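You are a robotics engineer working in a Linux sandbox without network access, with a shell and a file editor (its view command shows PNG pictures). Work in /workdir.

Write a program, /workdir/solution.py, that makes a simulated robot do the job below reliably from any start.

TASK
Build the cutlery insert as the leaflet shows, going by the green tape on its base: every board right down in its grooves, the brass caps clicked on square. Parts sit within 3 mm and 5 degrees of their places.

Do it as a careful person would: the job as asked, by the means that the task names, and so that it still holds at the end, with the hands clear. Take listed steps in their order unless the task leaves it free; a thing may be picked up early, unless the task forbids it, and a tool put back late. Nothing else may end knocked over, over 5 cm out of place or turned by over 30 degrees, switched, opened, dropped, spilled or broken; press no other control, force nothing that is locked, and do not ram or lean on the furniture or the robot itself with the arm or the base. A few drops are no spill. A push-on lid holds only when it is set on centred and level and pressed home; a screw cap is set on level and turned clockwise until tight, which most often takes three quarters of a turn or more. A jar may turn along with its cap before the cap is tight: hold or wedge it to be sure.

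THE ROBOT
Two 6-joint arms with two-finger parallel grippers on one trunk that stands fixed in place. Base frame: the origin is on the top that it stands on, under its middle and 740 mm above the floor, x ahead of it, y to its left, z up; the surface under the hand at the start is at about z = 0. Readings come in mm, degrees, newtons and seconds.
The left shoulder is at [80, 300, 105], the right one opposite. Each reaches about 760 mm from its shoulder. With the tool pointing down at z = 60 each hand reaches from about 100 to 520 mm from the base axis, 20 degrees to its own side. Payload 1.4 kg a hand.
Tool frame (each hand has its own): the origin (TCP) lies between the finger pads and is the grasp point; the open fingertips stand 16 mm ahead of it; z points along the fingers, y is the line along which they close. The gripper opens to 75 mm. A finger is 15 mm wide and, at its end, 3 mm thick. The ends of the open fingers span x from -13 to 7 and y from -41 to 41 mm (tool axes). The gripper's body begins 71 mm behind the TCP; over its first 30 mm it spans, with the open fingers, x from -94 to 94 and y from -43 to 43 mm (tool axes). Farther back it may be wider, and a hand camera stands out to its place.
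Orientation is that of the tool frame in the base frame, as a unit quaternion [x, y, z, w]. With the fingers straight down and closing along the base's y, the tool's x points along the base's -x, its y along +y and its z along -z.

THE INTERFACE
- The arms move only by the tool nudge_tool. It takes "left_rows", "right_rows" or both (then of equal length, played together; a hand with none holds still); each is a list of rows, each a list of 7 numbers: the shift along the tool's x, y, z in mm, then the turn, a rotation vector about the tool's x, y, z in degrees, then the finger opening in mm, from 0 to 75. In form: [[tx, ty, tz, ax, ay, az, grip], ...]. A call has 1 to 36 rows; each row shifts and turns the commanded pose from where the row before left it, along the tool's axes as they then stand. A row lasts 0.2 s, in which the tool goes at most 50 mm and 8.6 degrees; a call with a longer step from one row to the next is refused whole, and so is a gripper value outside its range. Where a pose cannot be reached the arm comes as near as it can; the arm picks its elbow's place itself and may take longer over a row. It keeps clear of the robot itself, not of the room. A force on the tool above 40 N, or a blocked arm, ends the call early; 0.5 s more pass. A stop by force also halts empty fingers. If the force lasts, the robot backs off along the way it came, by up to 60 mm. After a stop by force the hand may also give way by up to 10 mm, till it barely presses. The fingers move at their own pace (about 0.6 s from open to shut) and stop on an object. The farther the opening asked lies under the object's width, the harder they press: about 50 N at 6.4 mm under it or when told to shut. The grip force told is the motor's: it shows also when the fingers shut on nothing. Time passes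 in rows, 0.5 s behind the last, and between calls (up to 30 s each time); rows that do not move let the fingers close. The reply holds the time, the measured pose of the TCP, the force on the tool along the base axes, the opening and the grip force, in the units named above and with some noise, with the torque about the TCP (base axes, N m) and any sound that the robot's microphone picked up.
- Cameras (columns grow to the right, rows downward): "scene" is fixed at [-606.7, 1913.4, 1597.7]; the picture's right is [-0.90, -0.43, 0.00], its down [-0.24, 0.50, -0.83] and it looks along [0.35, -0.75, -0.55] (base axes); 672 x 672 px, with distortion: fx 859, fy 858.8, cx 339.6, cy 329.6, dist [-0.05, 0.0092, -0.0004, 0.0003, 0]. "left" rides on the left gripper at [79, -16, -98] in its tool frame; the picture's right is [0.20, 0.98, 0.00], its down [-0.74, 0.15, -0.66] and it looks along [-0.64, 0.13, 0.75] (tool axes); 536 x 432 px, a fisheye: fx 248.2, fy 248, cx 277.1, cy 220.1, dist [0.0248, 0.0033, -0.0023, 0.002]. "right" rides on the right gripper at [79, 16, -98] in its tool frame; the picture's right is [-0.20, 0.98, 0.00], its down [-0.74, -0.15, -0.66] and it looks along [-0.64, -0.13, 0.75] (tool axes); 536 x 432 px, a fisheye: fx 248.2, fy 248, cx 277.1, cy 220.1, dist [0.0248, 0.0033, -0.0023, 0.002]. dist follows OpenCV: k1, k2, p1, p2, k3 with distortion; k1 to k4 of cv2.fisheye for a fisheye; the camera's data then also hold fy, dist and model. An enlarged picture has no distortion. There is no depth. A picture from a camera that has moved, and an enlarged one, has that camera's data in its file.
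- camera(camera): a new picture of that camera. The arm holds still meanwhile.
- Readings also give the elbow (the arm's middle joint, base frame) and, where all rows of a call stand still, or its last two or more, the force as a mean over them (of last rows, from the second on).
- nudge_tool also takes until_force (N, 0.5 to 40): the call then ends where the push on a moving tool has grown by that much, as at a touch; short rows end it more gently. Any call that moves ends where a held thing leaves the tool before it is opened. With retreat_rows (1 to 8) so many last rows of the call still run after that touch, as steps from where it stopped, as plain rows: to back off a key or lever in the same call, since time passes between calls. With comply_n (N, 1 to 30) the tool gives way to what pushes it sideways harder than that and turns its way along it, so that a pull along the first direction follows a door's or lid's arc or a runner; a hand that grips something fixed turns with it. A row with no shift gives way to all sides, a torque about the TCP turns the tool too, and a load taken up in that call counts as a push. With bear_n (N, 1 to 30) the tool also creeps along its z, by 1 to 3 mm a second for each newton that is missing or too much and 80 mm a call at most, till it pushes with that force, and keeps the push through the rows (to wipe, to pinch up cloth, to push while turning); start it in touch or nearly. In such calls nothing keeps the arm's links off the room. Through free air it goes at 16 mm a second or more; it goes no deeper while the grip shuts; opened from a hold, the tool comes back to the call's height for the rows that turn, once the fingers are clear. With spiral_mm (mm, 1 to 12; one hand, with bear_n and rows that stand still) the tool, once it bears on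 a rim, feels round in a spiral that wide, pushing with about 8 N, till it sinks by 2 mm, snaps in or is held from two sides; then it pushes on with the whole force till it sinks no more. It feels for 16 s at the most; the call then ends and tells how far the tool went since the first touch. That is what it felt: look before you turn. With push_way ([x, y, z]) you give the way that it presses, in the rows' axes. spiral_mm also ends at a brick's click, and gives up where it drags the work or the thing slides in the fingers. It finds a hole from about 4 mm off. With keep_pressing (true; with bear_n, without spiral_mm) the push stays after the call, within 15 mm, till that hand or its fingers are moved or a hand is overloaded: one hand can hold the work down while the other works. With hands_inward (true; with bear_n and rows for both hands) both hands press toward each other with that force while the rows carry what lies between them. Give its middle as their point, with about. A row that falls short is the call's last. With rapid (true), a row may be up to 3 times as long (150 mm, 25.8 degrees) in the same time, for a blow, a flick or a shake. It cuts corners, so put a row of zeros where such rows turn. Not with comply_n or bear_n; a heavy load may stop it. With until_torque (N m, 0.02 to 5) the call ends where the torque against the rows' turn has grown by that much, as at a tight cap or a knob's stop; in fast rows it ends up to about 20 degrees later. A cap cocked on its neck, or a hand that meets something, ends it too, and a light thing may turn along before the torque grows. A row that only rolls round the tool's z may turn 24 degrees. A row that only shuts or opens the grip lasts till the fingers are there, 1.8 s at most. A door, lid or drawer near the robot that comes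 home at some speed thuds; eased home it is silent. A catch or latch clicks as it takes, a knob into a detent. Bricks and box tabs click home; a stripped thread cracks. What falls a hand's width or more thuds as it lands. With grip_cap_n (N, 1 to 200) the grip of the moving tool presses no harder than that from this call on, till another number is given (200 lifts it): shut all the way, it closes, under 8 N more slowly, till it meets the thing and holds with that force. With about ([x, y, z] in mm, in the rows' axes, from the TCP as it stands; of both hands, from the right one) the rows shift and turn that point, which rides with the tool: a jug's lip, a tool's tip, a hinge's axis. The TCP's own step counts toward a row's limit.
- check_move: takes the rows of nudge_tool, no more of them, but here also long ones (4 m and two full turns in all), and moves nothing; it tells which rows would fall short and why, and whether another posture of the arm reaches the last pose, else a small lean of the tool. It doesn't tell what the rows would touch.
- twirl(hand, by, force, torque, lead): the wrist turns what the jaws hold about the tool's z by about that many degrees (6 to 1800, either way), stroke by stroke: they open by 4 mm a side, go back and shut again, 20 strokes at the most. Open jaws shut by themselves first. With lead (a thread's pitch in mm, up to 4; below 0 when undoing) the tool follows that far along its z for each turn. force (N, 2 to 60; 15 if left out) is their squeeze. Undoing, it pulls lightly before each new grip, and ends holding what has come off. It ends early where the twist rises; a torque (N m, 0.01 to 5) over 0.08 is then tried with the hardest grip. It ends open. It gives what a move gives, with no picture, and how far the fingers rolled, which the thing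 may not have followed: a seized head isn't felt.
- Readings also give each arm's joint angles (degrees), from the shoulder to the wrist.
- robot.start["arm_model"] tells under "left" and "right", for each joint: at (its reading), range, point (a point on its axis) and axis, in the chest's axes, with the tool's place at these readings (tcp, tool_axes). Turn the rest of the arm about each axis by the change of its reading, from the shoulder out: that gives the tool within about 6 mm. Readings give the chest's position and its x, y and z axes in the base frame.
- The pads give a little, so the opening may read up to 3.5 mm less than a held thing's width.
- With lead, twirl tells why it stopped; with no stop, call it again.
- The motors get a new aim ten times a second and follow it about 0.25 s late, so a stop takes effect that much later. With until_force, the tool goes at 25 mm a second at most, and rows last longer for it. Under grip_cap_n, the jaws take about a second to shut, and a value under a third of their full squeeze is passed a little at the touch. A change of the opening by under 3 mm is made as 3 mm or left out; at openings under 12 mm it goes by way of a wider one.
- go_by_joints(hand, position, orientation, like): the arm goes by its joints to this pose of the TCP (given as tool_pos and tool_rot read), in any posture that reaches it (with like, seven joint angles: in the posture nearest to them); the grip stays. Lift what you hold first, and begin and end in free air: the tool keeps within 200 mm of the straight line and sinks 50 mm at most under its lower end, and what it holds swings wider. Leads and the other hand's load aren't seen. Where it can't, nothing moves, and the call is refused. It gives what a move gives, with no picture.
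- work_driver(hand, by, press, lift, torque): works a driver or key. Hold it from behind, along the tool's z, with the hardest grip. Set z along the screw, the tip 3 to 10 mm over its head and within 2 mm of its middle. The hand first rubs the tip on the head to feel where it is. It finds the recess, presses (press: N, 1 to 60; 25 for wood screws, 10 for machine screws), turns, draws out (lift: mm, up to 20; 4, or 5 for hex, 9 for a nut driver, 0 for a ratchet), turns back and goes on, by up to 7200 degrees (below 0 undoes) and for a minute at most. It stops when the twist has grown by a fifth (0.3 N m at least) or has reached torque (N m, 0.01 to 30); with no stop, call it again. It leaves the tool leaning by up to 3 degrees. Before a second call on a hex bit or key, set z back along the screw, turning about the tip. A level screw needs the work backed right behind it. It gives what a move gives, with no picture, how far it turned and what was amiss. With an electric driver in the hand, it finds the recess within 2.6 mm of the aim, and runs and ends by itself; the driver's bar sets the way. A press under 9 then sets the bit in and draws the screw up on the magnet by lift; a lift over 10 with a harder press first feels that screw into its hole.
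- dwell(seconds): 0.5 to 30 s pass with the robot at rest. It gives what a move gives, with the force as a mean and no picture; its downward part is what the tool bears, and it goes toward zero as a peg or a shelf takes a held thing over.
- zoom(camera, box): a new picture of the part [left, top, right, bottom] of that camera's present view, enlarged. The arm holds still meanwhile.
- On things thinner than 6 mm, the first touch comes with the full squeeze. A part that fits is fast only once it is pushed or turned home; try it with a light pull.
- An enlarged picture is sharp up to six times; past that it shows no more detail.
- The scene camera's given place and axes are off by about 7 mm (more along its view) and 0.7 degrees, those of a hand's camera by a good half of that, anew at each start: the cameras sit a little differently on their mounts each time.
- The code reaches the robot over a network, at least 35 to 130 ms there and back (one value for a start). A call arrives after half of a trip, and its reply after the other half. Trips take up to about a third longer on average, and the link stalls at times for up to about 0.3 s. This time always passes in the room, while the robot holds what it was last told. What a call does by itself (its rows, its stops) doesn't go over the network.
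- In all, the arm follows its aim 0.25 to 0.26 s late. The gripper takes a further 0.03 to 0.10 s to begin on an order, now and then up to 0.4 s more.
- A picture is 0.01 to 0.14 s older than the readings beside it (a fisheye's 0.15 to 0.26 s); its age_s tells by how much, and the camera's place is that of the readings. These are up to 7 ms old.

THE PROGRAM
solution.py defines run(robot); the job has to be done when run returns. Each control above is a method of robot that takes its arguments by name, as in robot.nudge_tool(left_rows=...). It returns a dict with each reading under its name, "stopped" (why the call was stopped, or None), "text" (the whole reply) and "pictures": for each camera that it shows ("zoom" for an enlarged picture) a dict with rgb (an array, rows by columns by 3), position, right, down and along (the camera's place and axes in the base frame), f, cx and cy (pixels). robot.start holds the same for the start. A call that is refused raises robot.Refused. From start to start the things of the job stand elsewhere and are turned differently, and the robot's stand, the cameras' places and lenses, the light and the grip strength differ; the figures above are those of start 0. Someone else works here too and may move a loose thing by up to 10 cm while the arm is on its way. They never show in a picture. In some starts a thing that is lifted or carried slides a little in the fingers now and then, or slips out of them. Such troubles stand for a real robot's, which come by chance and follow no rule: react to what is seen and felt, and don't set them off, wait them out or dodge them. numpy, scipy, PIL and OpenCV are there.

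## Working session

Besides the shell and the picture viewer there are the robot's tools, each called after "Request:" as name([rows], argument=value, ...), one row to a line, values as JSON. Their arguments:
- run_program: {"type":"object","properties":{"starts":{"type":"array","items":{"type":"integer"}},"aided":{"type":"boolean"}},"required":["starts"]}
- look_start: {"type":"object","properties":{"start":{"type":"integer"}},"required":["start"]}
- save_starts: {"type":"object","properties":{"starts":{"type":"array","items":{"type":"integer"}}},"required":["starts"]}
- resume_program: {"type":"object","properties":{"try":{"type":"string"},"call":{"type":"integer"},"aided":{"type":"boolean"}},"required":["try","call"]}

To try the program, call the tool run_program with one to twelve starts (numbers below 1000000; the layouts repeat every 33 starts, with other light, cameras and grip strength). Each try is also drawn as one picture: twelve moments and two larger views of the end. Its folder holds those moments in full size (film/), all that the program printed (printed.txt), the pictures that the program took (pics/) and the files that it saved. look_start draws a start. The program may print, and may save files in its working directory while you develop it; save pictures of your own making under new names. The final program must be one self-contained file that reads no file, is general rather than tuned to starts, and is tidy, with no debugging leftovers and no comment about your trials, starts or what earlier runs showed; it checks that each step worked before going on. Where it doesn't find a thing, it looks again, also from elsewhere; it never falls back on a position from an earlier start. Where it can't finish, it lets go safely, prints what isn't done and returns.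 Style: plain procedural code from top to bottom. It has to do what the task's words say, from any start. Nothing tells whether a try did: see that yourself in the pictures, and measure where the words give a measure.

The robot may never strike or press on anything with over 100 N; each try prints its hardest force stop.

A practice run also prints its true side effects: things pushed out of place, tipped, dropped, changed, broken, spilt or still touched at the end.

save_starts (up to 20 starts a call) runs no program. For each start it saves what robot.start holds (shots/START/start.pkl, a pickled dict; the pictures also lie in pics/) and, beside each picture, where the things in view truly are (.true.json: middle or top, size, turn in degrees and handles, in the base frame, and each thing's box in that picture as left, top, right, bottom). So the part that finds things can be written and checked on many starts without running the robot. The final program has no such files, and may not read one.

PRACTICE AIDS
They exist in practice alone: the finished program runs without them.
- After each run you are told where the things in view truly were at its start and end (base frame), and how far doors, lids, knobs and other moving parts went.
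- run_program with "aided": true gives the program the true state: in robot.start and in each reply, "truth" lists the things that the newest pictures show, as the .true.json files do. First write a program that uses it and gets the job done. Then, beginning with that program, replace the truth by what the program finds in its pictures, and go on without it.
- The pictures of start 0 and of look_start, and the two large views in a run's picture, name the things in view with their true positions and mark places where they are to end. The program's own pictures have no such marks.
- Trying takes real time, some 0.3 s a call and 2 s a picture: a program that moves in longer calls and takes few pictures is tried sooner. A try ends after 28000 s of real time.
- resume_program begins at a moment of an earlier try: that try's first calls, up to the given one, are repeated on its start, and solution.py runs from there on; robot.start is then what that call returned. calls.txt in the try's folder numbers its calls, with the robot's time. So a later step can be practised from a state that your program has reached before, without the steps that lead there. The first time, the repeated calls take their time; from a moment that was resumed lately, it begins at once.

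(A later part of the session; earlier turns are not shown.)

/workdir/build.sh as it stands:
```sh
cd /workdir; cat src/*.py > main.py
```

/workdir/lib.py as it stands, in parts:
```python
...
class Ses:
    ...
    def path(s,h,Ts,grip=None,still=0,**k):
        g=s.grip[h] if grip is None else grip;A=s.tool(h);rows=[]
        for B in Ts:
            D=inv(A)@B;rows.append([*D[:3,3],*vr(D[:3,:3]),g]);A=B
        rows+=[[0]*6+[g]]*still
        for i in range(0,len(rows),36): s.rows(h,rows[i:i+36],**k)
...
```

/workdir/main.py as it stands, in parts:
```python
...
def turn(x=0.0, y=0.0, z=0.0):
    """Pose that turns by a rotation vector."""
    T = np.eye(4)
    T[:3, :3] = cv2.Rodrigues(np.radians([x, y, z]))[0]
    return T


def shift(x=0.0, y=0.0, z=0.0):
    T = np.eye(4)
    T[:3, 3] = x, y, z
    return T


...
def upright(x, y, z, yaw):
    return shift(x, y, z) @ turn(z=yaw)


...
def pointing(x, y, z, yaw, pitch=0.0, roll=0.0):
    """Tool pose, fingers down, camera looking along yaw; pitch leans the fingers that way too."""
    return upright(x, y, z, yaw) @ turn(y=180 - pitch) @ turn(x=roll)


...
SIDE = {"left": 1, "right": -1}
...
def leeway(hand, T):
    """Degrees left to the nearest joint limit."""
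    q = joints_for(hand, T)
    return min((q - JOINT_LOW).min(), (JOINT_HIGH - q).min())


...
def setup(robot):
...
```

View /tmp/a.png

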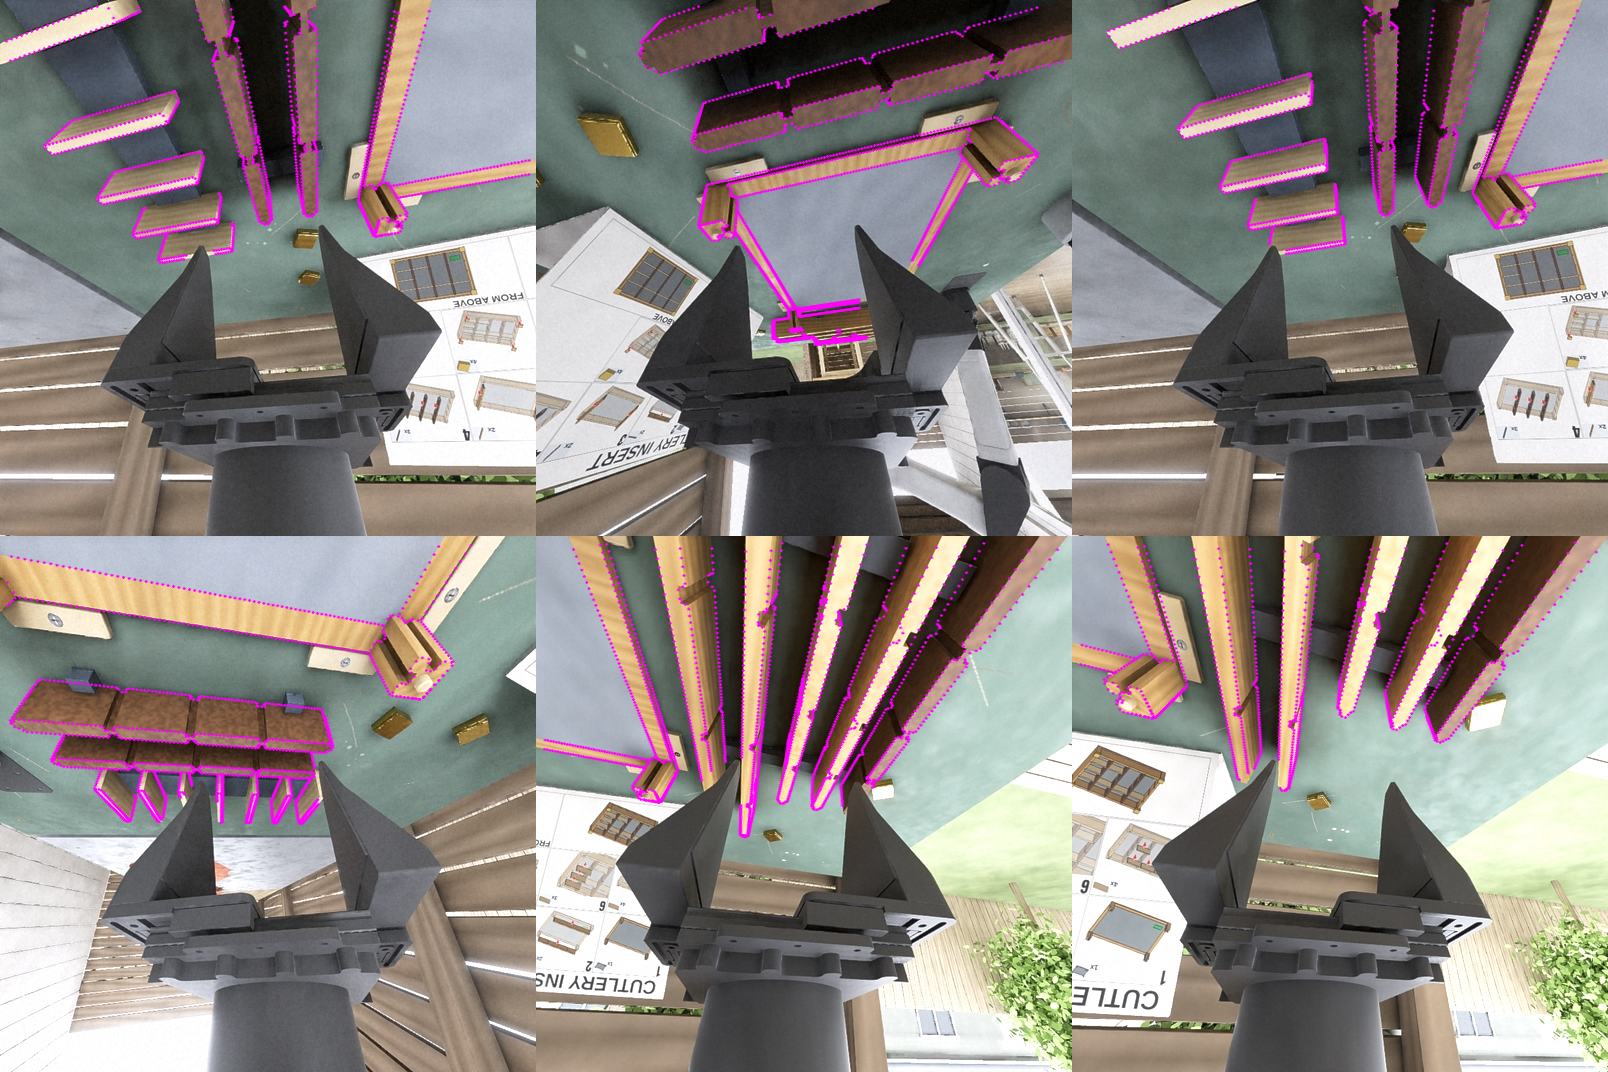

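```bash
cd /workdir; sh build.sh; cat > /tmp/m.py <<'E'
import sys,pickle;sys.path.insert(0,'/workdir')
from main import *
setup(SimpleNamespace(start=pickle.load(open('shots/2/start.pkl','rb'))))
def G(flip,s,ph): return turn(z=180*flip)@pointing(-s,0,-(22-16*np.cos(np.radians(ph))),0,ph)
def ok(h,T,g,lift): return min(leeway(h,T@g),leeway(h,shift(z=lift)@T@g))>2
def best(srcs,dsts,smax):
    out={}
    for h in SIDE:
        c=[]
        for s in range(-smax,smax+1,15):
            for ph in range(-15,36,5):
                for f in (0,1):
                    g=G(f,s,ph)
                    if any(ok(h,T,g,20) for T in srcs) and any(ok(h,T,g,56) for T in dsts): c.append((abs(s)/3+abs(ph),s,ph))
        if c: out[h[0]]='%s s%d p%d'%(h[0],*min(c)[1:])
    return '/'.join(out.values()) or '--'
def can(dsts,smax,lift):
    return '/'.join('%s s%d p%d'%(h[0],*min(c)[1:]) for h in SIDE if (c:=[(abs(s)/3+abs(ph),s,ph) for s in range(-smax,smax+1,15) for ph in range(-15,36,5) for f in (0,1) if ok(h,dsts,G(f,s,ph),lift)])) or '--'
for d in (-300,-200,-100,0,100,200):
    b=50+d;print('d',d)
    for nm,src,dst,sm in [('L1near',upright(365,312+d,54,0),upright(212,b,58,-90),90),('L2near',upright(365,355+d,54,0),upright(212,b,58,-90),90),('L1far',upright(365,312+d,54,0),upright(468,b,58,90),90),('L2far',upright(365,355+d,54,0),upright(468,b,58,90),90),
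      ('S1left',upright(320,398+d,54,0),upright(340,b+188,58,180),75),('S2left',upright(320,441+d,54,180),upright(340,b+188,58,180),75),('S1right',upright(320,398+d,54,0),upright(340,b-188,58,0),75),('S2right',upright(320,441+d,54,180),upright(340,b-188,58,0),75)]:
        print('  ',nm,best([src],[dst],sm),'| slot',can(dst,sm,56),'| src',can(src,sm,20))
    print('   div slots',[can(upright(340,b+y,54,0),75,56) for y in (94,0,-94)])
    print('   slat slots',[can(upright(340+x,b+y,54,90),15,52) for x,y in ((60,141),(60,47),(60,-47),(-60,-47),(60,-141),(0,-141),(-60,-141))])
    print('   slat src',[can(upright(210+44*i,-345+d,50,90),15,20) for i in range(7)])
E
python3 /tmp/m.py
```

```text
d -300
   L1near l s0 p35/r s0 p0 | slot l s0 p35/r s0 p0 | src l s0 p0/r s0 p0
   L2near l s0 p35/r s0 p5 | slot l s0 p35/r s0 p0 | src l s0 p0/r s0 p5
   L1far r s0 p0 | slot r s0 p0 | src l s0 p0/r s0 p0
   L2far r s0 p5 | slot r s0 p0 | src l s0 p0/r s0 p5
   S1left l s-60 p0/r s-30 p0 | slot l s0 p15/r s0 p0 | src l s0 p0/r s-30 p0
   S2left l s0 p15/r s0 p25 | slot l s0 p15/r s0 p0 | src l s0 p0/r s0 p-5
   S1right r s0 p10 | slot r s0 p0 | src l s0 p0/r s-30 p0
   S2right r s0 p-5 | slot r s0 p0 | src l s0 p0/r s0 p-5
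   div slots ['l s-45 p-15/r s0 p0', 'r s0 p0', 'r s0 p0']
   slat slots ['l s0 p30/r s0 p0', 'r s0 p0', 'r s0 p0', 'r s0 p0', 'r s0 p0', 'r s0 p0', 'r s0 p0']
   slat src ['r s0 p0', 'r s0 p0', 'r s0 p0', 'r s0 p0', 'r s0 p10', 'r s0 p20', 'r s0 p30']
d -200
   L1near l s0 p15/r s-75 p0 | slot l s0 p15/r s0 p0 | src l s0 p0/r s0 p20
   L2near l s0 p15/r s-30 p-10 | slot l s0 p15/r s0 p0 | src l s0 p0/r s-30 p-10
   L1far r s0 p20 | slot l s90 p35/r s0 p0 | src l s0 p0/r s0 p20
   L2far r s-30 p-10 | slot l s90 p35/r s0 p0 | src l s0 p0/r s-30 p-10
   S1left -- | slot l s0 p0/r s0 p10 | src l s0 p0
   S2left l s0 p0 | slot l s0 p0/r s0 p10 | src l s0 p0
   S1right -- | slot r s0 p0 | src l s0 p0
   S2right -- | slot r s0 p0 | src l s0 p0
   div slots ['l s0 p10/r s0 p0', 'l s-15 p-15/r s0 p0', 'r s0 p0']
   slat slots ['l s0 p10/r s0 p10', 'l s0 p30/r s0 p0', 'r s0 p0', 'l s0 p30/r s0 p0', 'r s0 p0', 'r s0 p0', 'r s0 p0']
   slat src ['r s0 p0', 'r s0 p0', 'r s0 p0', 'r s0 p0', 'r s0 p0', 'r s0 p0', 'r s0 p0']
d -100
   L1near l s0 p0 | slot l s0 p0/r s0 p0 | src l s0 p0
   L2near l s0 p0 | slot l s0 p0/r s0 p0 | src l s0 p0
   L1far -- | slot l s0 p35/r s0 p-5 | src l s0 p0
   L2far -- | slot l s0 p35/r s0 p-5 | src l s0 p0
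   S1left -- | slot l s0 p0/r s0 p-15 | src l s0 p0
   S2left l s0 p0 | slot l s0 p0/r s0 p-15 | src l s0 p0
   S1right -- | slot r s0 p0 | src l s0 p0
   S2right -- | slot r s0 p0 | src l s0 p0
   div slots ['l s0 p0/r s0 p10', 'l s0 p10/r s0 p0', 'l s0 p-15/r s0 p0']
   slat slots ['l s0 p0/r s0 p25', 'l s0 p10/r s0 p10', 'l s0 p25/r s0 p0', 'l s0 p10/r s0 p0', 'r s0 p0', 'l s0 p35/r s0 p0', 'l s0 p30/r s0 p0']
   slat src ['r s0 p0', 'r s0 p0', 'r s0 p0', 'r s0 p0', 'r s0 p0', 'r s0 p0', 'r s0 p0']
d 0
   L1near l s0 p0 | slot l s0 p0/r s0 p0 | src l s0 p0
   L2near l s0 p0 | slot l s0 p0/r s0 p0 | src l s0 p0
   L1far l s0 p-5 | slot l s0 p-5/r s0 p35 | src l s0 p0
   L2far l s0 p-5 | slot l s0 p-5/r s0 p35 | src l s0 p0
   S1left -- | slot l s0 p0 | src l s0 p0
   S2left l s0 p0 | slot l s0 p0 | src l s0 p0
   S1right l s0 p35 | slot l s0 p-15/r s0 p0 | src l s0 p0
   S2right l s0 p-15 | slot l s0 p-15/r s0 p0 | src l s0 p0
   div slots ['l s0 p0/r s0 p-15', 'l s0 p0/r s0 p10', 'l s0 p10/r s0 p0']
   slat slots ['l s0 p0', 'l s0 p0/r s0 p25', 'l s0 p10/r s0 p10', 'l s0 p0/r s0 p0', 'l s0 p25/r s0 p0', 'l s0 p15/r s0 p0', 'l s0 p10/r s0 p0']
   slat src ['r s0 p0', 'r s0 p0', 'r s0 p0', 'r s0 p0', 'r s0 p0', 'r s0 p0', 'r s0 p0']
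d 100
   L1near l s0 p0 | slot l s0 p0/r s0 p15 | src l s0 p0
   L2near l s0 p0 | slot l s0 p0/r s0 p15 | src l s0 p0
   L1far l s0 p0 | slot l s0 p0/r s90 p35 | src l s0 p0
   L2far l s0 p0 | slot l s0 p0/r s90 p35 | src l s0 p0
   S1left -- | slot l s0 p0 | src l s0 p0
   S2left l s0 p0 | slot l s0 p0 | src l s0 p0
   S1right l s0 p10 | slot l s0 p10/r s0 p0 | src l s0 p0
   S2right l s-75 p0 | slot l s0 p10/r s0 p0 | src l s0 p0
   div slots ['l s0 p0', 'l s0 p0/r s-15 p-15', 'l s0 p0/r s0 p10']
   slat slots ['l s0 p0', 'l s0 p0', 'l s0 p0/r s0 p30', 'l s0 p0/r s0 p10', 'l s0 p10/r s0 p10', 'l s0 p0/r s0 p5', 'l s0 p0/r s0 p0']
   slat src ['l s0 p30/r s0 p0', 'l s0 p35/r s0 p0', 'l s15 p35/r s0 p0', 'r s0 p0', 'r s0 p0', 'r s0 p0', 'r s0 p0']
d 200
   L1near l s0 p0 | slot l s0 p0/r s0 p35 | src l s0 p0
   L2near l s0 p0 | slot l s0 p0/r s0 p35 | src l s0 p0
   L1far l s0 p0 | slot l s0 p0 | src l s0 p0
   L2far l s0 p0 | slot l s0 p0 | src l s0 p0
   S1left l s-75 p0 | slot l s0 p0 | src l s0 p0
   S2left l s0 p0 | slot l s0 p0 | src l s0 p0
   S1right l s0 p0 | slot l s0 p0/r s0 p15 | src l s0 p0
   S2right l s-75 p5 | slot l s0 p0/r s0 p15 | src l s0 p0
   div slots ['l s0 p0', 'l s0 p0', 'l s0 p0/r s-45 p-15']
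   slat slots ['l s0 p0', 'l s0 p0', 'l s0 p0', 'l s0 p0/r s0 p30', 'l s0 p0/r s0 p30', 'l s0 p0/r s0 p20', 'l s0 p0/r s0 p10']
   slat src ['l s0 p10/r s0 p0', 'l s0 p10/r s0 p0', 'l s0 p15/r s0 p0', 'l s0 p20/r s0 p0', 'l s0 p30/r s0 p0', 'l s15 p35/r s0 p0', 'r s0 p0']
```

```bash
cd /workdir && ls && cat build.sh && cat solution.py
```

```text
__pycache__
build.sh
lib.py
main.py
mont.py
pics
runs
shots
solution.py
src
start0
vis.py
cd /workdir; cat src/*.py > main.py
import sys; sys.path.insert(0,'/workdir')
from main import *
np.set_printoptions(precision=2,suppress=True,linewidth=200)
def run(robot):
    setup(robot);h='right';rng=np.random.default_rng(1)
    anchor(h,pointing(330,-300,150,0,15));print(W.lag[h]);print(W.reading['text'][:0])
    for T0 in (pointing(330,-60,125,0,5),pointing(400,-100,125,90,15)):
        drive(h,[between(W.aim[h],aim_for(h,T0),k/10) for k in range(1,11)],still=2);print('arrive',untwist(inv(T0)@tool(h)));note_lag(h);print(W.lag[h])
        for mode in ('plain','still','above','dither'):
            E=[];lag0=W.lag[h].copy()
            for i in range(10):
                T=T0@twist(rng.normal(0,1,6)*[2,2,2,.4,.4,.4]);A=aim_for(h,T)
                if mode=='plain': drive(h,[A])
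                if mode=='still': drive(h,[A],still=3)
                if mode=='above': drive(h,[shift(z=10)@A,shift(z=10)@A,shift(z=6)@A,shift(z=3)@A,A],still=2)
                if mode=='dither':
                    q=inverse(h,A);drive(h,[forward(h,q+a*np.array([.5,.5,-.7,1,1,1])) for a in (1,-.8,.6,-.4,.25,-.12,0)],still=2)
                E.append(untwist(inv(T)@tool(h)))
            print(mode,'mean',np.mean(E,0),'sd',np.std(E,0))
        for i in range(5):
            drive(h,[],still=1);print(untwist(inv(T)@tool(h)))
```

```bash
cd /workdir && cat src/10_head.py src/20_parts.py
```

```text
"""Builds the cutlery insert: four walls, three dividers, seven slats and four brass caps.

The hand cameras find every part. Edge models of the parts are fitted to enlarged pictures, which
calibrates the arms against the base, guides each grasp and lines a held part up with its grooves.
Lengths are in mm, angles in degrees; poses are 4 x 4 matrices in the robot's base frame.
"""
import itertools
from types import SimpleNamespace

import cv2
import numpy as np
from numpy.linalg import inv, norm
from scipy import ndimage
from scipy.spatial.transform import Rotation

W = SimpleNamespace()   # what is known of the robot and the bench during a run


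class Trouble(Exception):
    """A step did not work as planned."""


# ---------------------------------------------------------------- poses

def turn(x=0.0, y=0.0, z=0.0):
    """Pose that turns by a rotation vector."""
    T = np.eye(4)
    T[:3, :3] = cv2.Rodrigues(np.radians([x, y, z]))[0]
    return T


def shift(x=0.0, y=0.0, z=0.0):
    T = np.eye(4)
    T[:3, 3] = x, y, z
    return T


def twist(v):
    """Pose from three shifts and a rotation vector."""
    return shift(*v[:3]) @ turn(*v[3:])


def untwist(T):
    return np.r_[T[:3, 3], np.degrees(Rotation.from_matrix(T[:3, :3]).as_rotvec())]


def apply(T, points):
    return np.asarray(points, float) @ T[:3, :3].T + T[:3, 3]


def heading(T):
    return np.degrees(np.arctan2(T[1, 0], T[0, 0]))


def upright(x, y, z, yaw):
    return shift(x, y, z) @ turn(z=yaw)


def between(A, B, share):
    T = A @ turn(*untwist(inv(A) @ B)[3:] * share)
    T[:3, 3] += (B - A)[:3, 3] * share
    return T


def pointing(x, y, z, yaw, pitch=0.0, roll=0.0):
    """Tool pose, fingers down, camera looking along yaw; pitch leans the fingers that way too."""
    return upright(x, y, z, yaw) @ turn(y=180 - pitch) @ turn(x=roll)


# ---------------------------------------------------------------- the arms

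SIDE = {"left": 1, "right": -1}
LINKS = np.array([264.0, 252.3, 74.0])
ELBOW_BEND = 13.76
WRIST = np.array([-44.0, 0.0, -166.3])      # wrist centre in the tool frame
JOINT_LOW = np.array([-148.0, -88.0, 24.0, -88.0, 2.0, -118.0])
JOINT_HIGH = np.array([173.0, 118.0, 175.0, 88.0, 178.0, 118.0])


def forward(hand, q):
    side = SIDE[hand]
    slopes = np.radians([q[1], q[1] + q[2] - ELBOW_BEND, q[1] + q[2] + q[3]])
    return (shift(*W.shoulder[hand]) @ turn(z=-side * q[0])
            @ shift(20 + np.sin(slopes) @ LINKS, 0, np.cos(slopes) @ LINKS) @ turn(y=np.degrees(slopes[2]))
            @ turn(x=side * (90 - q[4])) @ turn(z=-side * q[5]) @ shift(*-WRIST))


def inverse(hand, T):
    """Joint angles for a tool pose; a pose out of reach gives an elbow angle below its range."""
    side = SIDE[hand]
    wrist = apply(T, WRIST) - W.shoulder[hand]
    swing = np.degrees(np.arctan2(wrist[1], wrist[0]))
    R = turn(z=-swing)[:3, :3] @ T[:3, :3]
    slope = np.arctan2(R[0, 2], R[2, 2]) % (2 * np.pi)
    out = np.hypot(wrist[0], wrist[1]) - 20 - LINKS[2] * np.sin(slope)
    up = wrist[2] - LINKS[2] * np.cos(slope)
    cosine = (out ** 2 + up ** 2 - LINKS[0] ** 2 - LINKS[1] ** 2) / (2 * LINKS[0] * LINKS[1])
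    bend = np.arccos(np.clip(cosine, -1, 1))
    upper = np.arctan2(out, up) - np.arctan2(LINKS[1] * np.sin(bend), LINKS[0] + LINKS[1] * np.cos(bend))
    upper, elbow = np.degrees(upper), np.degrees(bend) + ELBOW_BEND
    return np.array([-side * swing, upper, elbow, np.degrees(slope) - upper - elbow,
                     90 + side * np.degrees(np.arcsin(np.clip(R[1, 2], -1, 1))),
                     -side * np.degrees(np.arctan2(R[1, 0], R[1, 1]))])


def joints(hand):
    return np.delete(W.reading[hand + "_joint angles"], 2)


def read_pose(hand):
    T = shift(*W.reading[hand + "_tool_pos"])
    T[:3, :3] = Rotation.from_quat(W.reading[hand + "_tool_rot"]).as_matrix()
    return T


def arm_errors(hand, state=None):
    """The calibrated joint offsets of an arm and the shift of its camera."""
    errors = (W.state if state is None else state)[3:].reshape(2, 12)[int(hand == "right")]
    return errors[:6], twist(errors[6:])


def true_camera(hand, q, given, state=None):
    offsets, slip = arm_errors(hand, state)
    return forward(hand, q + offsets) @ inv(forward(hand, q)) @ given @ slip


def tool(hand):
    """Where the fingers truly are."""
    return true_camera(hand, joints(hand), read_pose(hand) @ W.mount[hand]) @ inv(W.camera[hand])


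def joints_for(hand, T):
    """The joint readings at which the fingers are truly at T."""
    offsets, slip = arm_errors(hand)
    return inverse(hand, T @ W.camera[hand] @ inv(W.mount[hand] @ slip)) - offsets


def leeway(hand, T):
    """Degrees left to the nearest joint limit."""
    q = joints_for(hand, T)
    return min((q - JOINT_LOW).min(), (JOINT_HIGH - q).min())


# ---------------------------------------------------------------- the parts, as sets of boxes

MAT, FELT, OAK, WALNUT, BEECH, BRASS, TAPE = range(7)
COLOURS = np.log([[108, 138, 130], [155, 165, 192], [222, 175, 112], [135, 88, 70], [235, 215, 182],
                  [175, 142, 40], [55, 170, 85]])
FEATURES = np.array([[1 / 6, 1 / 6, 1 / 6], [1, -1, 0], [0, -1, 1]])    # brightness, red and blue of a log colour
FLOOR = 8.0                 # top of the base plate
POST_X, POST_Y, POST_TOP = 128.0, 188.0, FLOOR + 50
ROW, COLUMN = 60.0, 94.0    # pitch of the grooves
SIZE = {"long wall": (363, 12, 50), "short wall": (243, 12, 50), "divider": (251, 12, 46),
        "slat": (89, 6, 46), "cap": (28, 28, 12)}
MATERIAL = {"long wall": OAK, "short wall": OAK, "divider": WALNUT, "slat": BEECH, "cap": BRASS}


def box(xs, ys, zs, material, sharp=True):
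    return [min(xs), min(ys), min(zs), max(xs), max(ys), max(zs), material, sharp]


def base_boxes():
    """The base, its long sides along y and its tape towards -x and +y."""
    boxes = [box((-140, 140), (-200, 200), (0, FLOOR), OAK), box((-122, 122), (-182, 182), (6, FLOOR + 0.2), FELT),
             box((-97, -73), (116, 166), (6, FLOOR + 0.3), TAPE)]
    for sx, sy in itertools.product((1, -1), repeat=2):
        for xs, ys in (((3.5, 12), (-12, 12)), ((-12, 12), (3.5, 12)), ((-6, 12), (-6, 12)), ((-12, -3.5), (-12, -3.5))):
            boxes.append(box(sx * np.add(POST_X, xs), sy * np.add(POST_Y, ys), (FLOOR, POST_TOP), OAK))
        boxes.append(box(sx * np.add(POST_X, (-5, 5)), sy * np.add(POST_Y, (-5, 5)), (FLOOR, POST_TOP + 8), BEECH, False))
    return boxes


def part_boxes(kind):
    """A part with its origin in the middle of its top, x along it; a wall has its grooves towards +y."""
    length, _, height = SIZE[kind]
    material = MATERIAL[kind]
    if kind == "cap":
        return [box((-14, 14), (-14, 14), (-12, -1.5), BRASS), box((-12.5, 12.5), (-12.5, 12.5), (-12, 0), BRASS)]
    if kind == "slat":
        return [box((-44.5, 44.5), (-3, 3), (-40, 0), BEECH), box((-43, 43), (-1.5, 1.5), (-46, -40), BEECH, False)]
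    pitch = COLUMN if kind == "long wall" else ROW
    shoulder = length / 2 - (4 if kind == "divider" else 6)
    cuts = [-shoulder] + [k * pitch + d for k in (-1, 0, 1) for d in (-3.5, 3.5)] + [shoulder]
    web = (-2 if kind == "divider" else -6, 2)
    boxes = [box(cuts[i:i + 2], web if i % 2 else (-6, 6), (-height, 0), material) for i in range(7)]
    return boxes + [box((s * shoulder, s * length / 2), (-3, 3), (6 - height, 0), material) for s in (1, -1)]


def edge_points(boxes):
    """Points on the sharp edges of the boxes: place, direction and the length each stands for."""
    rows = {}
    for b in boxes[boxes[:, 7] > 0]:
        for axis, i, j in itertools.product(range(3), (0, 1), (0, 1)):
            length = b[3 + axis] - b[axis]
            count = int(length / (1.4 if length < 13 else 2.5 if length < 30 else 5))
            for k in range(count if length > 2.6 else 0):
                share = np.roll([(k + 0.5) / count, i, j], axis)
                point = b[:3] + share * (b[3:6] - b[:3])
                if norm(point - b[:3]) > 0:
                    rows[tuple(point.round(1))] = [*point, *np.eye(3)[axis], length / count]
    rows = np.array(list(rows.values()))
    filled = 0
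    for a, b in itertools.product((0.1, -0.1), repeat=2):
        probe = (rows[:, :3] + a * np.roll(rows[:, 3:6], 1, 1) + b * np.roll(rows[:, 3:6], 2, 1))[:, None]
        filled = filled + ((probe > boxes[:, :3]) & (probe < boxes[:, 3:6])).all(2).any(1)
    return rows[filled % 2 == 1]


BOXES = {kind: np.array(part_boxes(kind), float) for kind in SIZE}
BOXES["base"] = np.array(base_boxes(), float)
EDGES = {kind: edge_points(boxes) for kind, boxes in BOXES.items()}
BOUNDS = {kind: np.r_[boxes[:, :3].min(0), boxes[:, 3:6].max(0)] for kind, boxes in BOXES.items()}


def corners(kind):
    return np.array(list(itertools.product(*BOUNDS[kind].reshape(2, 3).T)))
```

```bash
cd /workdir && cat src/30_vision.py src/40_motion.py
```

```text
# ---------------------------------------------------------------- pictures and edge fitting

FINGER = np.array([(5, 0, 17), (5, 3, 17), (-6, 0, 17), (-6, 3, 17), (5, 25, -44), (5, 25, -58), (5, 0, -58),
                   (-75, 0, -58), (-75, 25, -58)], float)
PALM = np.array([*itertools.product((-80, 3), (-62, 62), (-57, -100)), (-16, 30, -150), (-16, -30, -150)], float)
WIDE = (0.0, -0.45, 1.1)    # windows of a hand camera: middle and half width, as tangents
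NEAR = (0.0, -0.75, 0.65)


def given_camera(picture):
    T = shift(*picture["position"])
    T[:3, :3] = Rotation.from_matrix(np.c_[picture["right"], picture["down"], picture["along"]]).as_matrix()
    return T


def project(view, points):
    local = (points - view.pose[:3, 3]) @ view.pose[:3, :3]
    return local[..., :2] / np.maximum(local[..., 2:], 1e-3) * view.f + view.centre


def rays(view, pixels):
    return np.c_[(pixels - view.centre) / view.f, np.ones(len(pixels))] @ view.pose[:3, :3].T


def fisheye_pixel(hand, x, y):
    lens = W.robot.start["pictures"][hand]
    angle = np.arctan(np.hypot(x, y)) + 1e-9
    return np.array([lens["cx"], lens["cy"]]) + (lens["f"] * angle * (1 + lens["dist"][0] * angle ** 2)
                                                 / np.tan(angle) * np.array([x, y]))


def shoot(hand, window):
    """An enlarged picture from a hand's camera, with its calibrated pose and a mask of the gripper."""
    x, y, half = window
    (left, a), (right, b) = fisheye_pixel(hand, x - half, y), fisheye_pixel(hand, x + half, y)
    rows, columns = W.robot.start["pictures"][hand]["rgb"].shape[:2]
    row = int(np.clip((a + b) / 2, 5, rows - 5))
    left = int(np.clip(left, 0, columns - 20))
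    frame = [left, row - 5, int(np.clip(right, left + 20, columns)), row + 5]
    picture = W.robot.zoom(camera=hand, box=frame)["pictures"]["zoom"]
    view = SimpleNamespace(hand=hand, rgb=picture["rgb"], f=picture["f"], centre=np.array([picture["cx"], picture["cy"]]),
                           joints=joints(hand), given=given_camera(picture), pose=W.camera[hand])
    free = np.ones(view.rgb.shape[:2], np.uint8)
    finger = FINGER + [0, W.reading[hand + "_opening"] / 2, 0]
    for solid in (finger, finger * [1, -1, 1], PALM):
        cv2.fillConvexPoly(free, cv2.convexHull(np.clip(project(view, solid), -2e4, 2e4).astype(np.int32)), 0)
    view.free = cv2.distanceTransform(free, cv2.DIST_L2, 3) > 3 + view.f / 90
    view.pose = true_camera(hand, view.joints, view.given)
    return view


def window_on(hand, points, margin):
    """The window that shows these points from where the hand is."""
    local = apply(inv(tool(hand) @ W.camera[hand]), points)
    tangents = np.clip(local[:, :2] / np.maximum(local[:, 2:], 10), (-1.4, -1.6), (1.4, 0.7))
    low, high = tangents.min(0), tangents.max(0)
    return (*(low + high) / 2, (high - low).max() / 2 + margin / max(local[:, 2].mean(), 60))


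def box_hits(origin, directions, boxes):
    with np.errstate(divide="ignore", invalid="ignore"):
        a = (boxes[:, :3] - origin) / directions[:, None]
        b = (boxes[:, 3:6] - origin) / directions[:, None]
    entries = np.minimum(a, b)
    entry = entries.max(2)
    return np.where((entry <= np.maximum(a, b).min(2)) & (entry > 0), entry, np.inf), entries


def cast(view, pixels, scene):
    """Depth, expected log colour and index in the scene of what these pixels show."""
    eye, directions = view.pose[:3, 3], rays(view, pixels)
    depth = np.full(len(pixels), np.inf)
    colour = np.tile(COLOURS[MAT], (len(pixels), 1))
    owner = np.full(len(pixels), -1)
    for index, (kind, T) in enumerate(scene):
        origin, local = apply(inv(T), eye), directions @ T[:3, :3]
        near = np.flatnonzero(box_hits(origin, local, BOUNDS[kind][None])[0][:, 0] < depth)
        if len(near):
            hits, entries = box_hits(origin, local[near], BOXES[kind])
            first, each = hits.argmin(1), np.arange(len(near))
            front = hits[each, first] < depth[near]
            near, first, each = near[front], first[front], each[front]
            shade = (kind != "cap") * 0.35 * (1 - np.abs(T[2, entries[each, first].argmax(1)]))
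            depth[near], owner[near] = hits[each, first], index
            colour[near] = COLOURS[BOXES[kind][first, 6].astype(int)] - shade[:, None]
    return depth, colour, owner


def in_view(view, pixels, border=5):
    size = len(view.rgb)
    cells = np.clip(pixels, 0, size - 1).astype(int)
    return ((pixels > border) & (pixels < size - 1 - border)).all(-1) & view.free[cells[..., 1], cells[..., 0]]


def visible_edges(view, things, others):
    """The things' edge points that should show: place, direction, pixel, normal, colour step and weight."""
    scene = things + others
    points = np.vstack([apply(T, EDGES[kind][:, :3]) for kind, T in things])
    steps = np.vstack([EDGES[kind][:, 3:6] * EDGES[kind][:, 6:] @ T[:3, :3].T for kind, T in things])
    pixels = project(view, points)
    keep = np.flatnonzero(in_view(view, pixels))
    keep = keep[cast(view, pixels[keep], scene)[0] > (points[keep] - view.pose[:3, 3]) @ view.pose[:3, 2] - 0.3]
    points, steps, pixels = points[keep], steps[keep], pixels[keep]
    along = project(view, points + steps) - pixels
    length = norm(along, axis=1) + 1e-6
    normals = along[:, ::-1] * [-1, 1] / length[:, None]
    change = (cast(view, pixels + 1.5 * normals, scene)[1] - cast(view, pixels - 1.5 * normals, scene)[1]) @ FEATURES.T
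    contrast = norm(change, axis=1)
    keep = contrast > 0.1
    return SimpleNamespace(points=points[keep], pixels=pixels[keep], normals=normals[keep],
                           channels=(change[keep] / contrast[keep, None]) @ FEATURES, contrast=contrast[keep],
                           weights=np.minimum(length[keep] / 4, 1))


def edge_profiles(view, edges, reach):
    """How much the picture changes in the expected way, from -reach to reach pixels across each edge point."""
    image = cv2.GaussianBlur(view.rgb.astype(np.float32), (0, 0), 0.7 + reach / 30) + 8
    across = np.arange(-reach - 1, reach + 2)[:, None] * edges.normals[:, None]
    colours = 0
    for step in (-1.5, 0, 1.5):
        grid = (edges.pixels + step * edges.normals[:, ::-1] * [1, -1])[:, None] + across
        colours = colours + cv2.remap(image, grid.astype(np.float32), None, cv2.INTER_LINEAR, borderMode=cv2.BORDER_REPLICATE)
    level = ndimage.uniform_filter1d(colours, 9, axis=1, mode="nearest")[:, 1:-1]
    return np.einsum("nkc,nc->nk", (colours[:, 2:] - colours[:, :-2]) / level, edges.channels) * (1 + reach / 30)


def edge_offsets(view, edges, reach):
    """Distance in pixels from each edge point to the best edge in the picture, and that edge's strength (0 to 1)."""
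    profiles = edge_profiles(view, edges, reach + 1)
    before, middle, after = profiles[:, :-2], profiles[:, 1:-1], profiles[:, 2:]
    offsets = np.arange(-reach, reach + 1)
    peaks = middle * ((middle >= before) & (middle >= after))
    at = np.arange(len(peaks)), (peaks * (1 - 0.5 * np.abs(offsets) / reach)).argmax(1)
    fine = 0.5 * (before[at] - after[at]) / np.minimum(before[at] - 2 * middle[at] + after[at], -1e-6)
    return offsets[at[1]] + np.clip(fine, -1, 1), np.clip(peaks[at] / (0.03 + 0.15 * edges.contrast), 0, 1)


def edge_slopes(view, edges, frame):
    """Pixels that each edge point moves along its normal for a twist of the things about the frame."""
    local = (edges.points - view.pose[:3, 3]) @ view.pose[:3, :3]
    slope = np.c_[edges.normals, -(edges.normals * local[:, :2]).sum(1) / local[:, 2]] * view.f / local[:, 2:]
    slope = slope @ view.pose[:3, :3].T @ frame[:3, :3]
    return np.c_[slope, np.radians(np.cross(apply(inv(frame), edges.points), slope))]


def fit(views, things, others, frame, spread, reaches):
    """Moves the things as one, with the frame, until their edges lie on those in the pictures.

    spread is the doubt about the frame's pose (six deviations or a covariance) and reaches are the shrinking
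    search ranges in mm. Gives the frame's pose, its covariance and the share of the edges that were found."""
    prior = inv(spread if np.ndim(spread) == 2 else np.diag(np.square(spread, dtype=float)))
    found = SimpleNamespace(pose=frame, cov=inv(prior), share=0.0, count=0.0)
    for reach in reaches:
        moved = [(kind, found.pose @ inv(frame) @ T) for kind, T in things]
        rows = []
        for view in views:
            edges = visible_edges(view, moved, others)
            if len(edges.points) > 3:
                slopes = edge_slopes(view, edges, found.pose)
                span = int(np.clip(reach * np.median(norm(slopes[:, :3], axis=1)), 3, 45))
                offsets, strength = edge_offsets(view, edges, span)
                rows.append(np.c_[slopes, offsets, strength, edges.weights, np.full(len(offsets), span)])
        if not rows:
            return SimpleNamespace(pose=frame, cov=inv(prior), share=0.0, count=0.0)
        rows = np.vstack(rows)
        slopes, (offsets, strength, weights, span) = rows[:, :6], rows[:, 6:].T
        away, step = untwist(inv(frame) @ found.pose), np.zeros(6)
        for width in (1.0, 0.6, 0.4, 0.3, 0.2, 0.2):
            misfit = (offsets - slopes @ step) / np.maximum(width * span, 1.0)
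            trust = weights * strength ** 2 / (1 + misfit ** 2) ** 2 / (span / 2) ** 2
            information = slopes.T @ (slopes * trust[:, None]) + prior
            step = np.linalg.solve(information, slopes.T @ (trust * offsets) - prior @ away)
        agree = (np.abs(offsets - slopes @ step) < np.maximum(1.5, 0.6 * norm(slopes[:, :3], axis=1))) & (strength > 0.4)
        found = SimpleNamespace(pose=found.pose @ twist(step), cov=inv(information),
                                share=weights @ agree / weights.sum(), count=weights @ agree)
    return found


def carried_doubt(spread, source, frame):
    """Covariance, about the frame, of a pose error with this spread about the source."""
    T = inv(frame) @ source
    carry = np.kron(np.eye(2), T[:3, :3])
    carry[:3, 3:] = np.radians(np.cross(T[:3, 3], T[:3, :3].T).T)
    return carry @ np.diag(np.square(spread)) @ carry.T


# ---------------------------------------------------------------- moving

def drive(hand, aims, opening=None, still=0, **options):
    """Plays commanded poses, one a row, and then some rows at rest. Gives the reason of a stop, if any."""
    W.opening[hand] = W.opening[hand] if opening is None else float(opening)
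    rows = []
    for aim in aims:
        step = untwist(inv(W.aim[hand]) @ aim)
        count = int(max(norm(step[:3]) / 45, norm(step[3:]) / 8)) + 1
        poses = [between(W.aim[hand], aim, k / count) for k in range(count + 1)]
        rows += [untwist(inv(A) @ B).tolist() + [W.opening[hand]] for A, B in zip(poses, poses[1:])]
        W.aim[hand] = aim
    rows += [[0.0] * 6 + [W.opening[hand]]] * still
    for first in range(0, len(rows), 36):
        W.reading = W.robot.nudge_tool(**{hand + "_rows": rows[first:first + 36]}, **options)
        if W.reading["stopped"]:
            W.aim[hand] = forward(hand, inverse(hand, read_pose(hand)) + W.lag[hand])
            return W.reading["stopped"]
    return None


def aim_for(hand, T):
    """The command that brings the fingers to T."""
    return forward(hand, np.clip(joints_for(hand, T) + W.lag[hand], JOINT_LOW - [0, 0, 6, 0, 0, 0], JOINT_HIGH))


def note_lag(hand):
    """In free air: remembers how far the joints rest from their command."""
    W.lag[hand] = inverse(hand, W.aim[hand]) - inverse(hand, read_pose(hand))


def setup(robot):
    W.robot, W.reading = robot, robot.start
    W.state = np.zeros(27)
    W.shoulder, W.mount, W.camera, W.aim, W.lag, W.opening = {}, {}, {}, {}, {}, {}
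    for hand in SIDE:
        model = robot.start["arm_model"][hand]
        W.shoulder[hand] = np.add(robot.start["chest position"], [*model["point"][0][:2], model["point"][1][2]])
        W.mount[hand] = inv(read_pose(hand)) @ given_camera(robot.start["pictures"][hand])
        W.camera[hand], W.aim[hand] = W.mount[hand], read_pose(hand)
        W.lag[hand], W.opening[hand] = np.zeros(6), 75.0


def anchor(hand, T):
    """Goes to a pose by the joints, which makes the commanded pose known."""
    aim = aim_for(hand, T)
    W.reading = W.robot.go_by_joints(hand=hand, position=aim[:3, 3].tolist(),
                                     orientation=Rotation.from_matrix(aim[:3, :3]).as_quat().tolist())
    W.aim[hand] = aim
    drive(hand, [], still=1)
    note_lag(hand)
```

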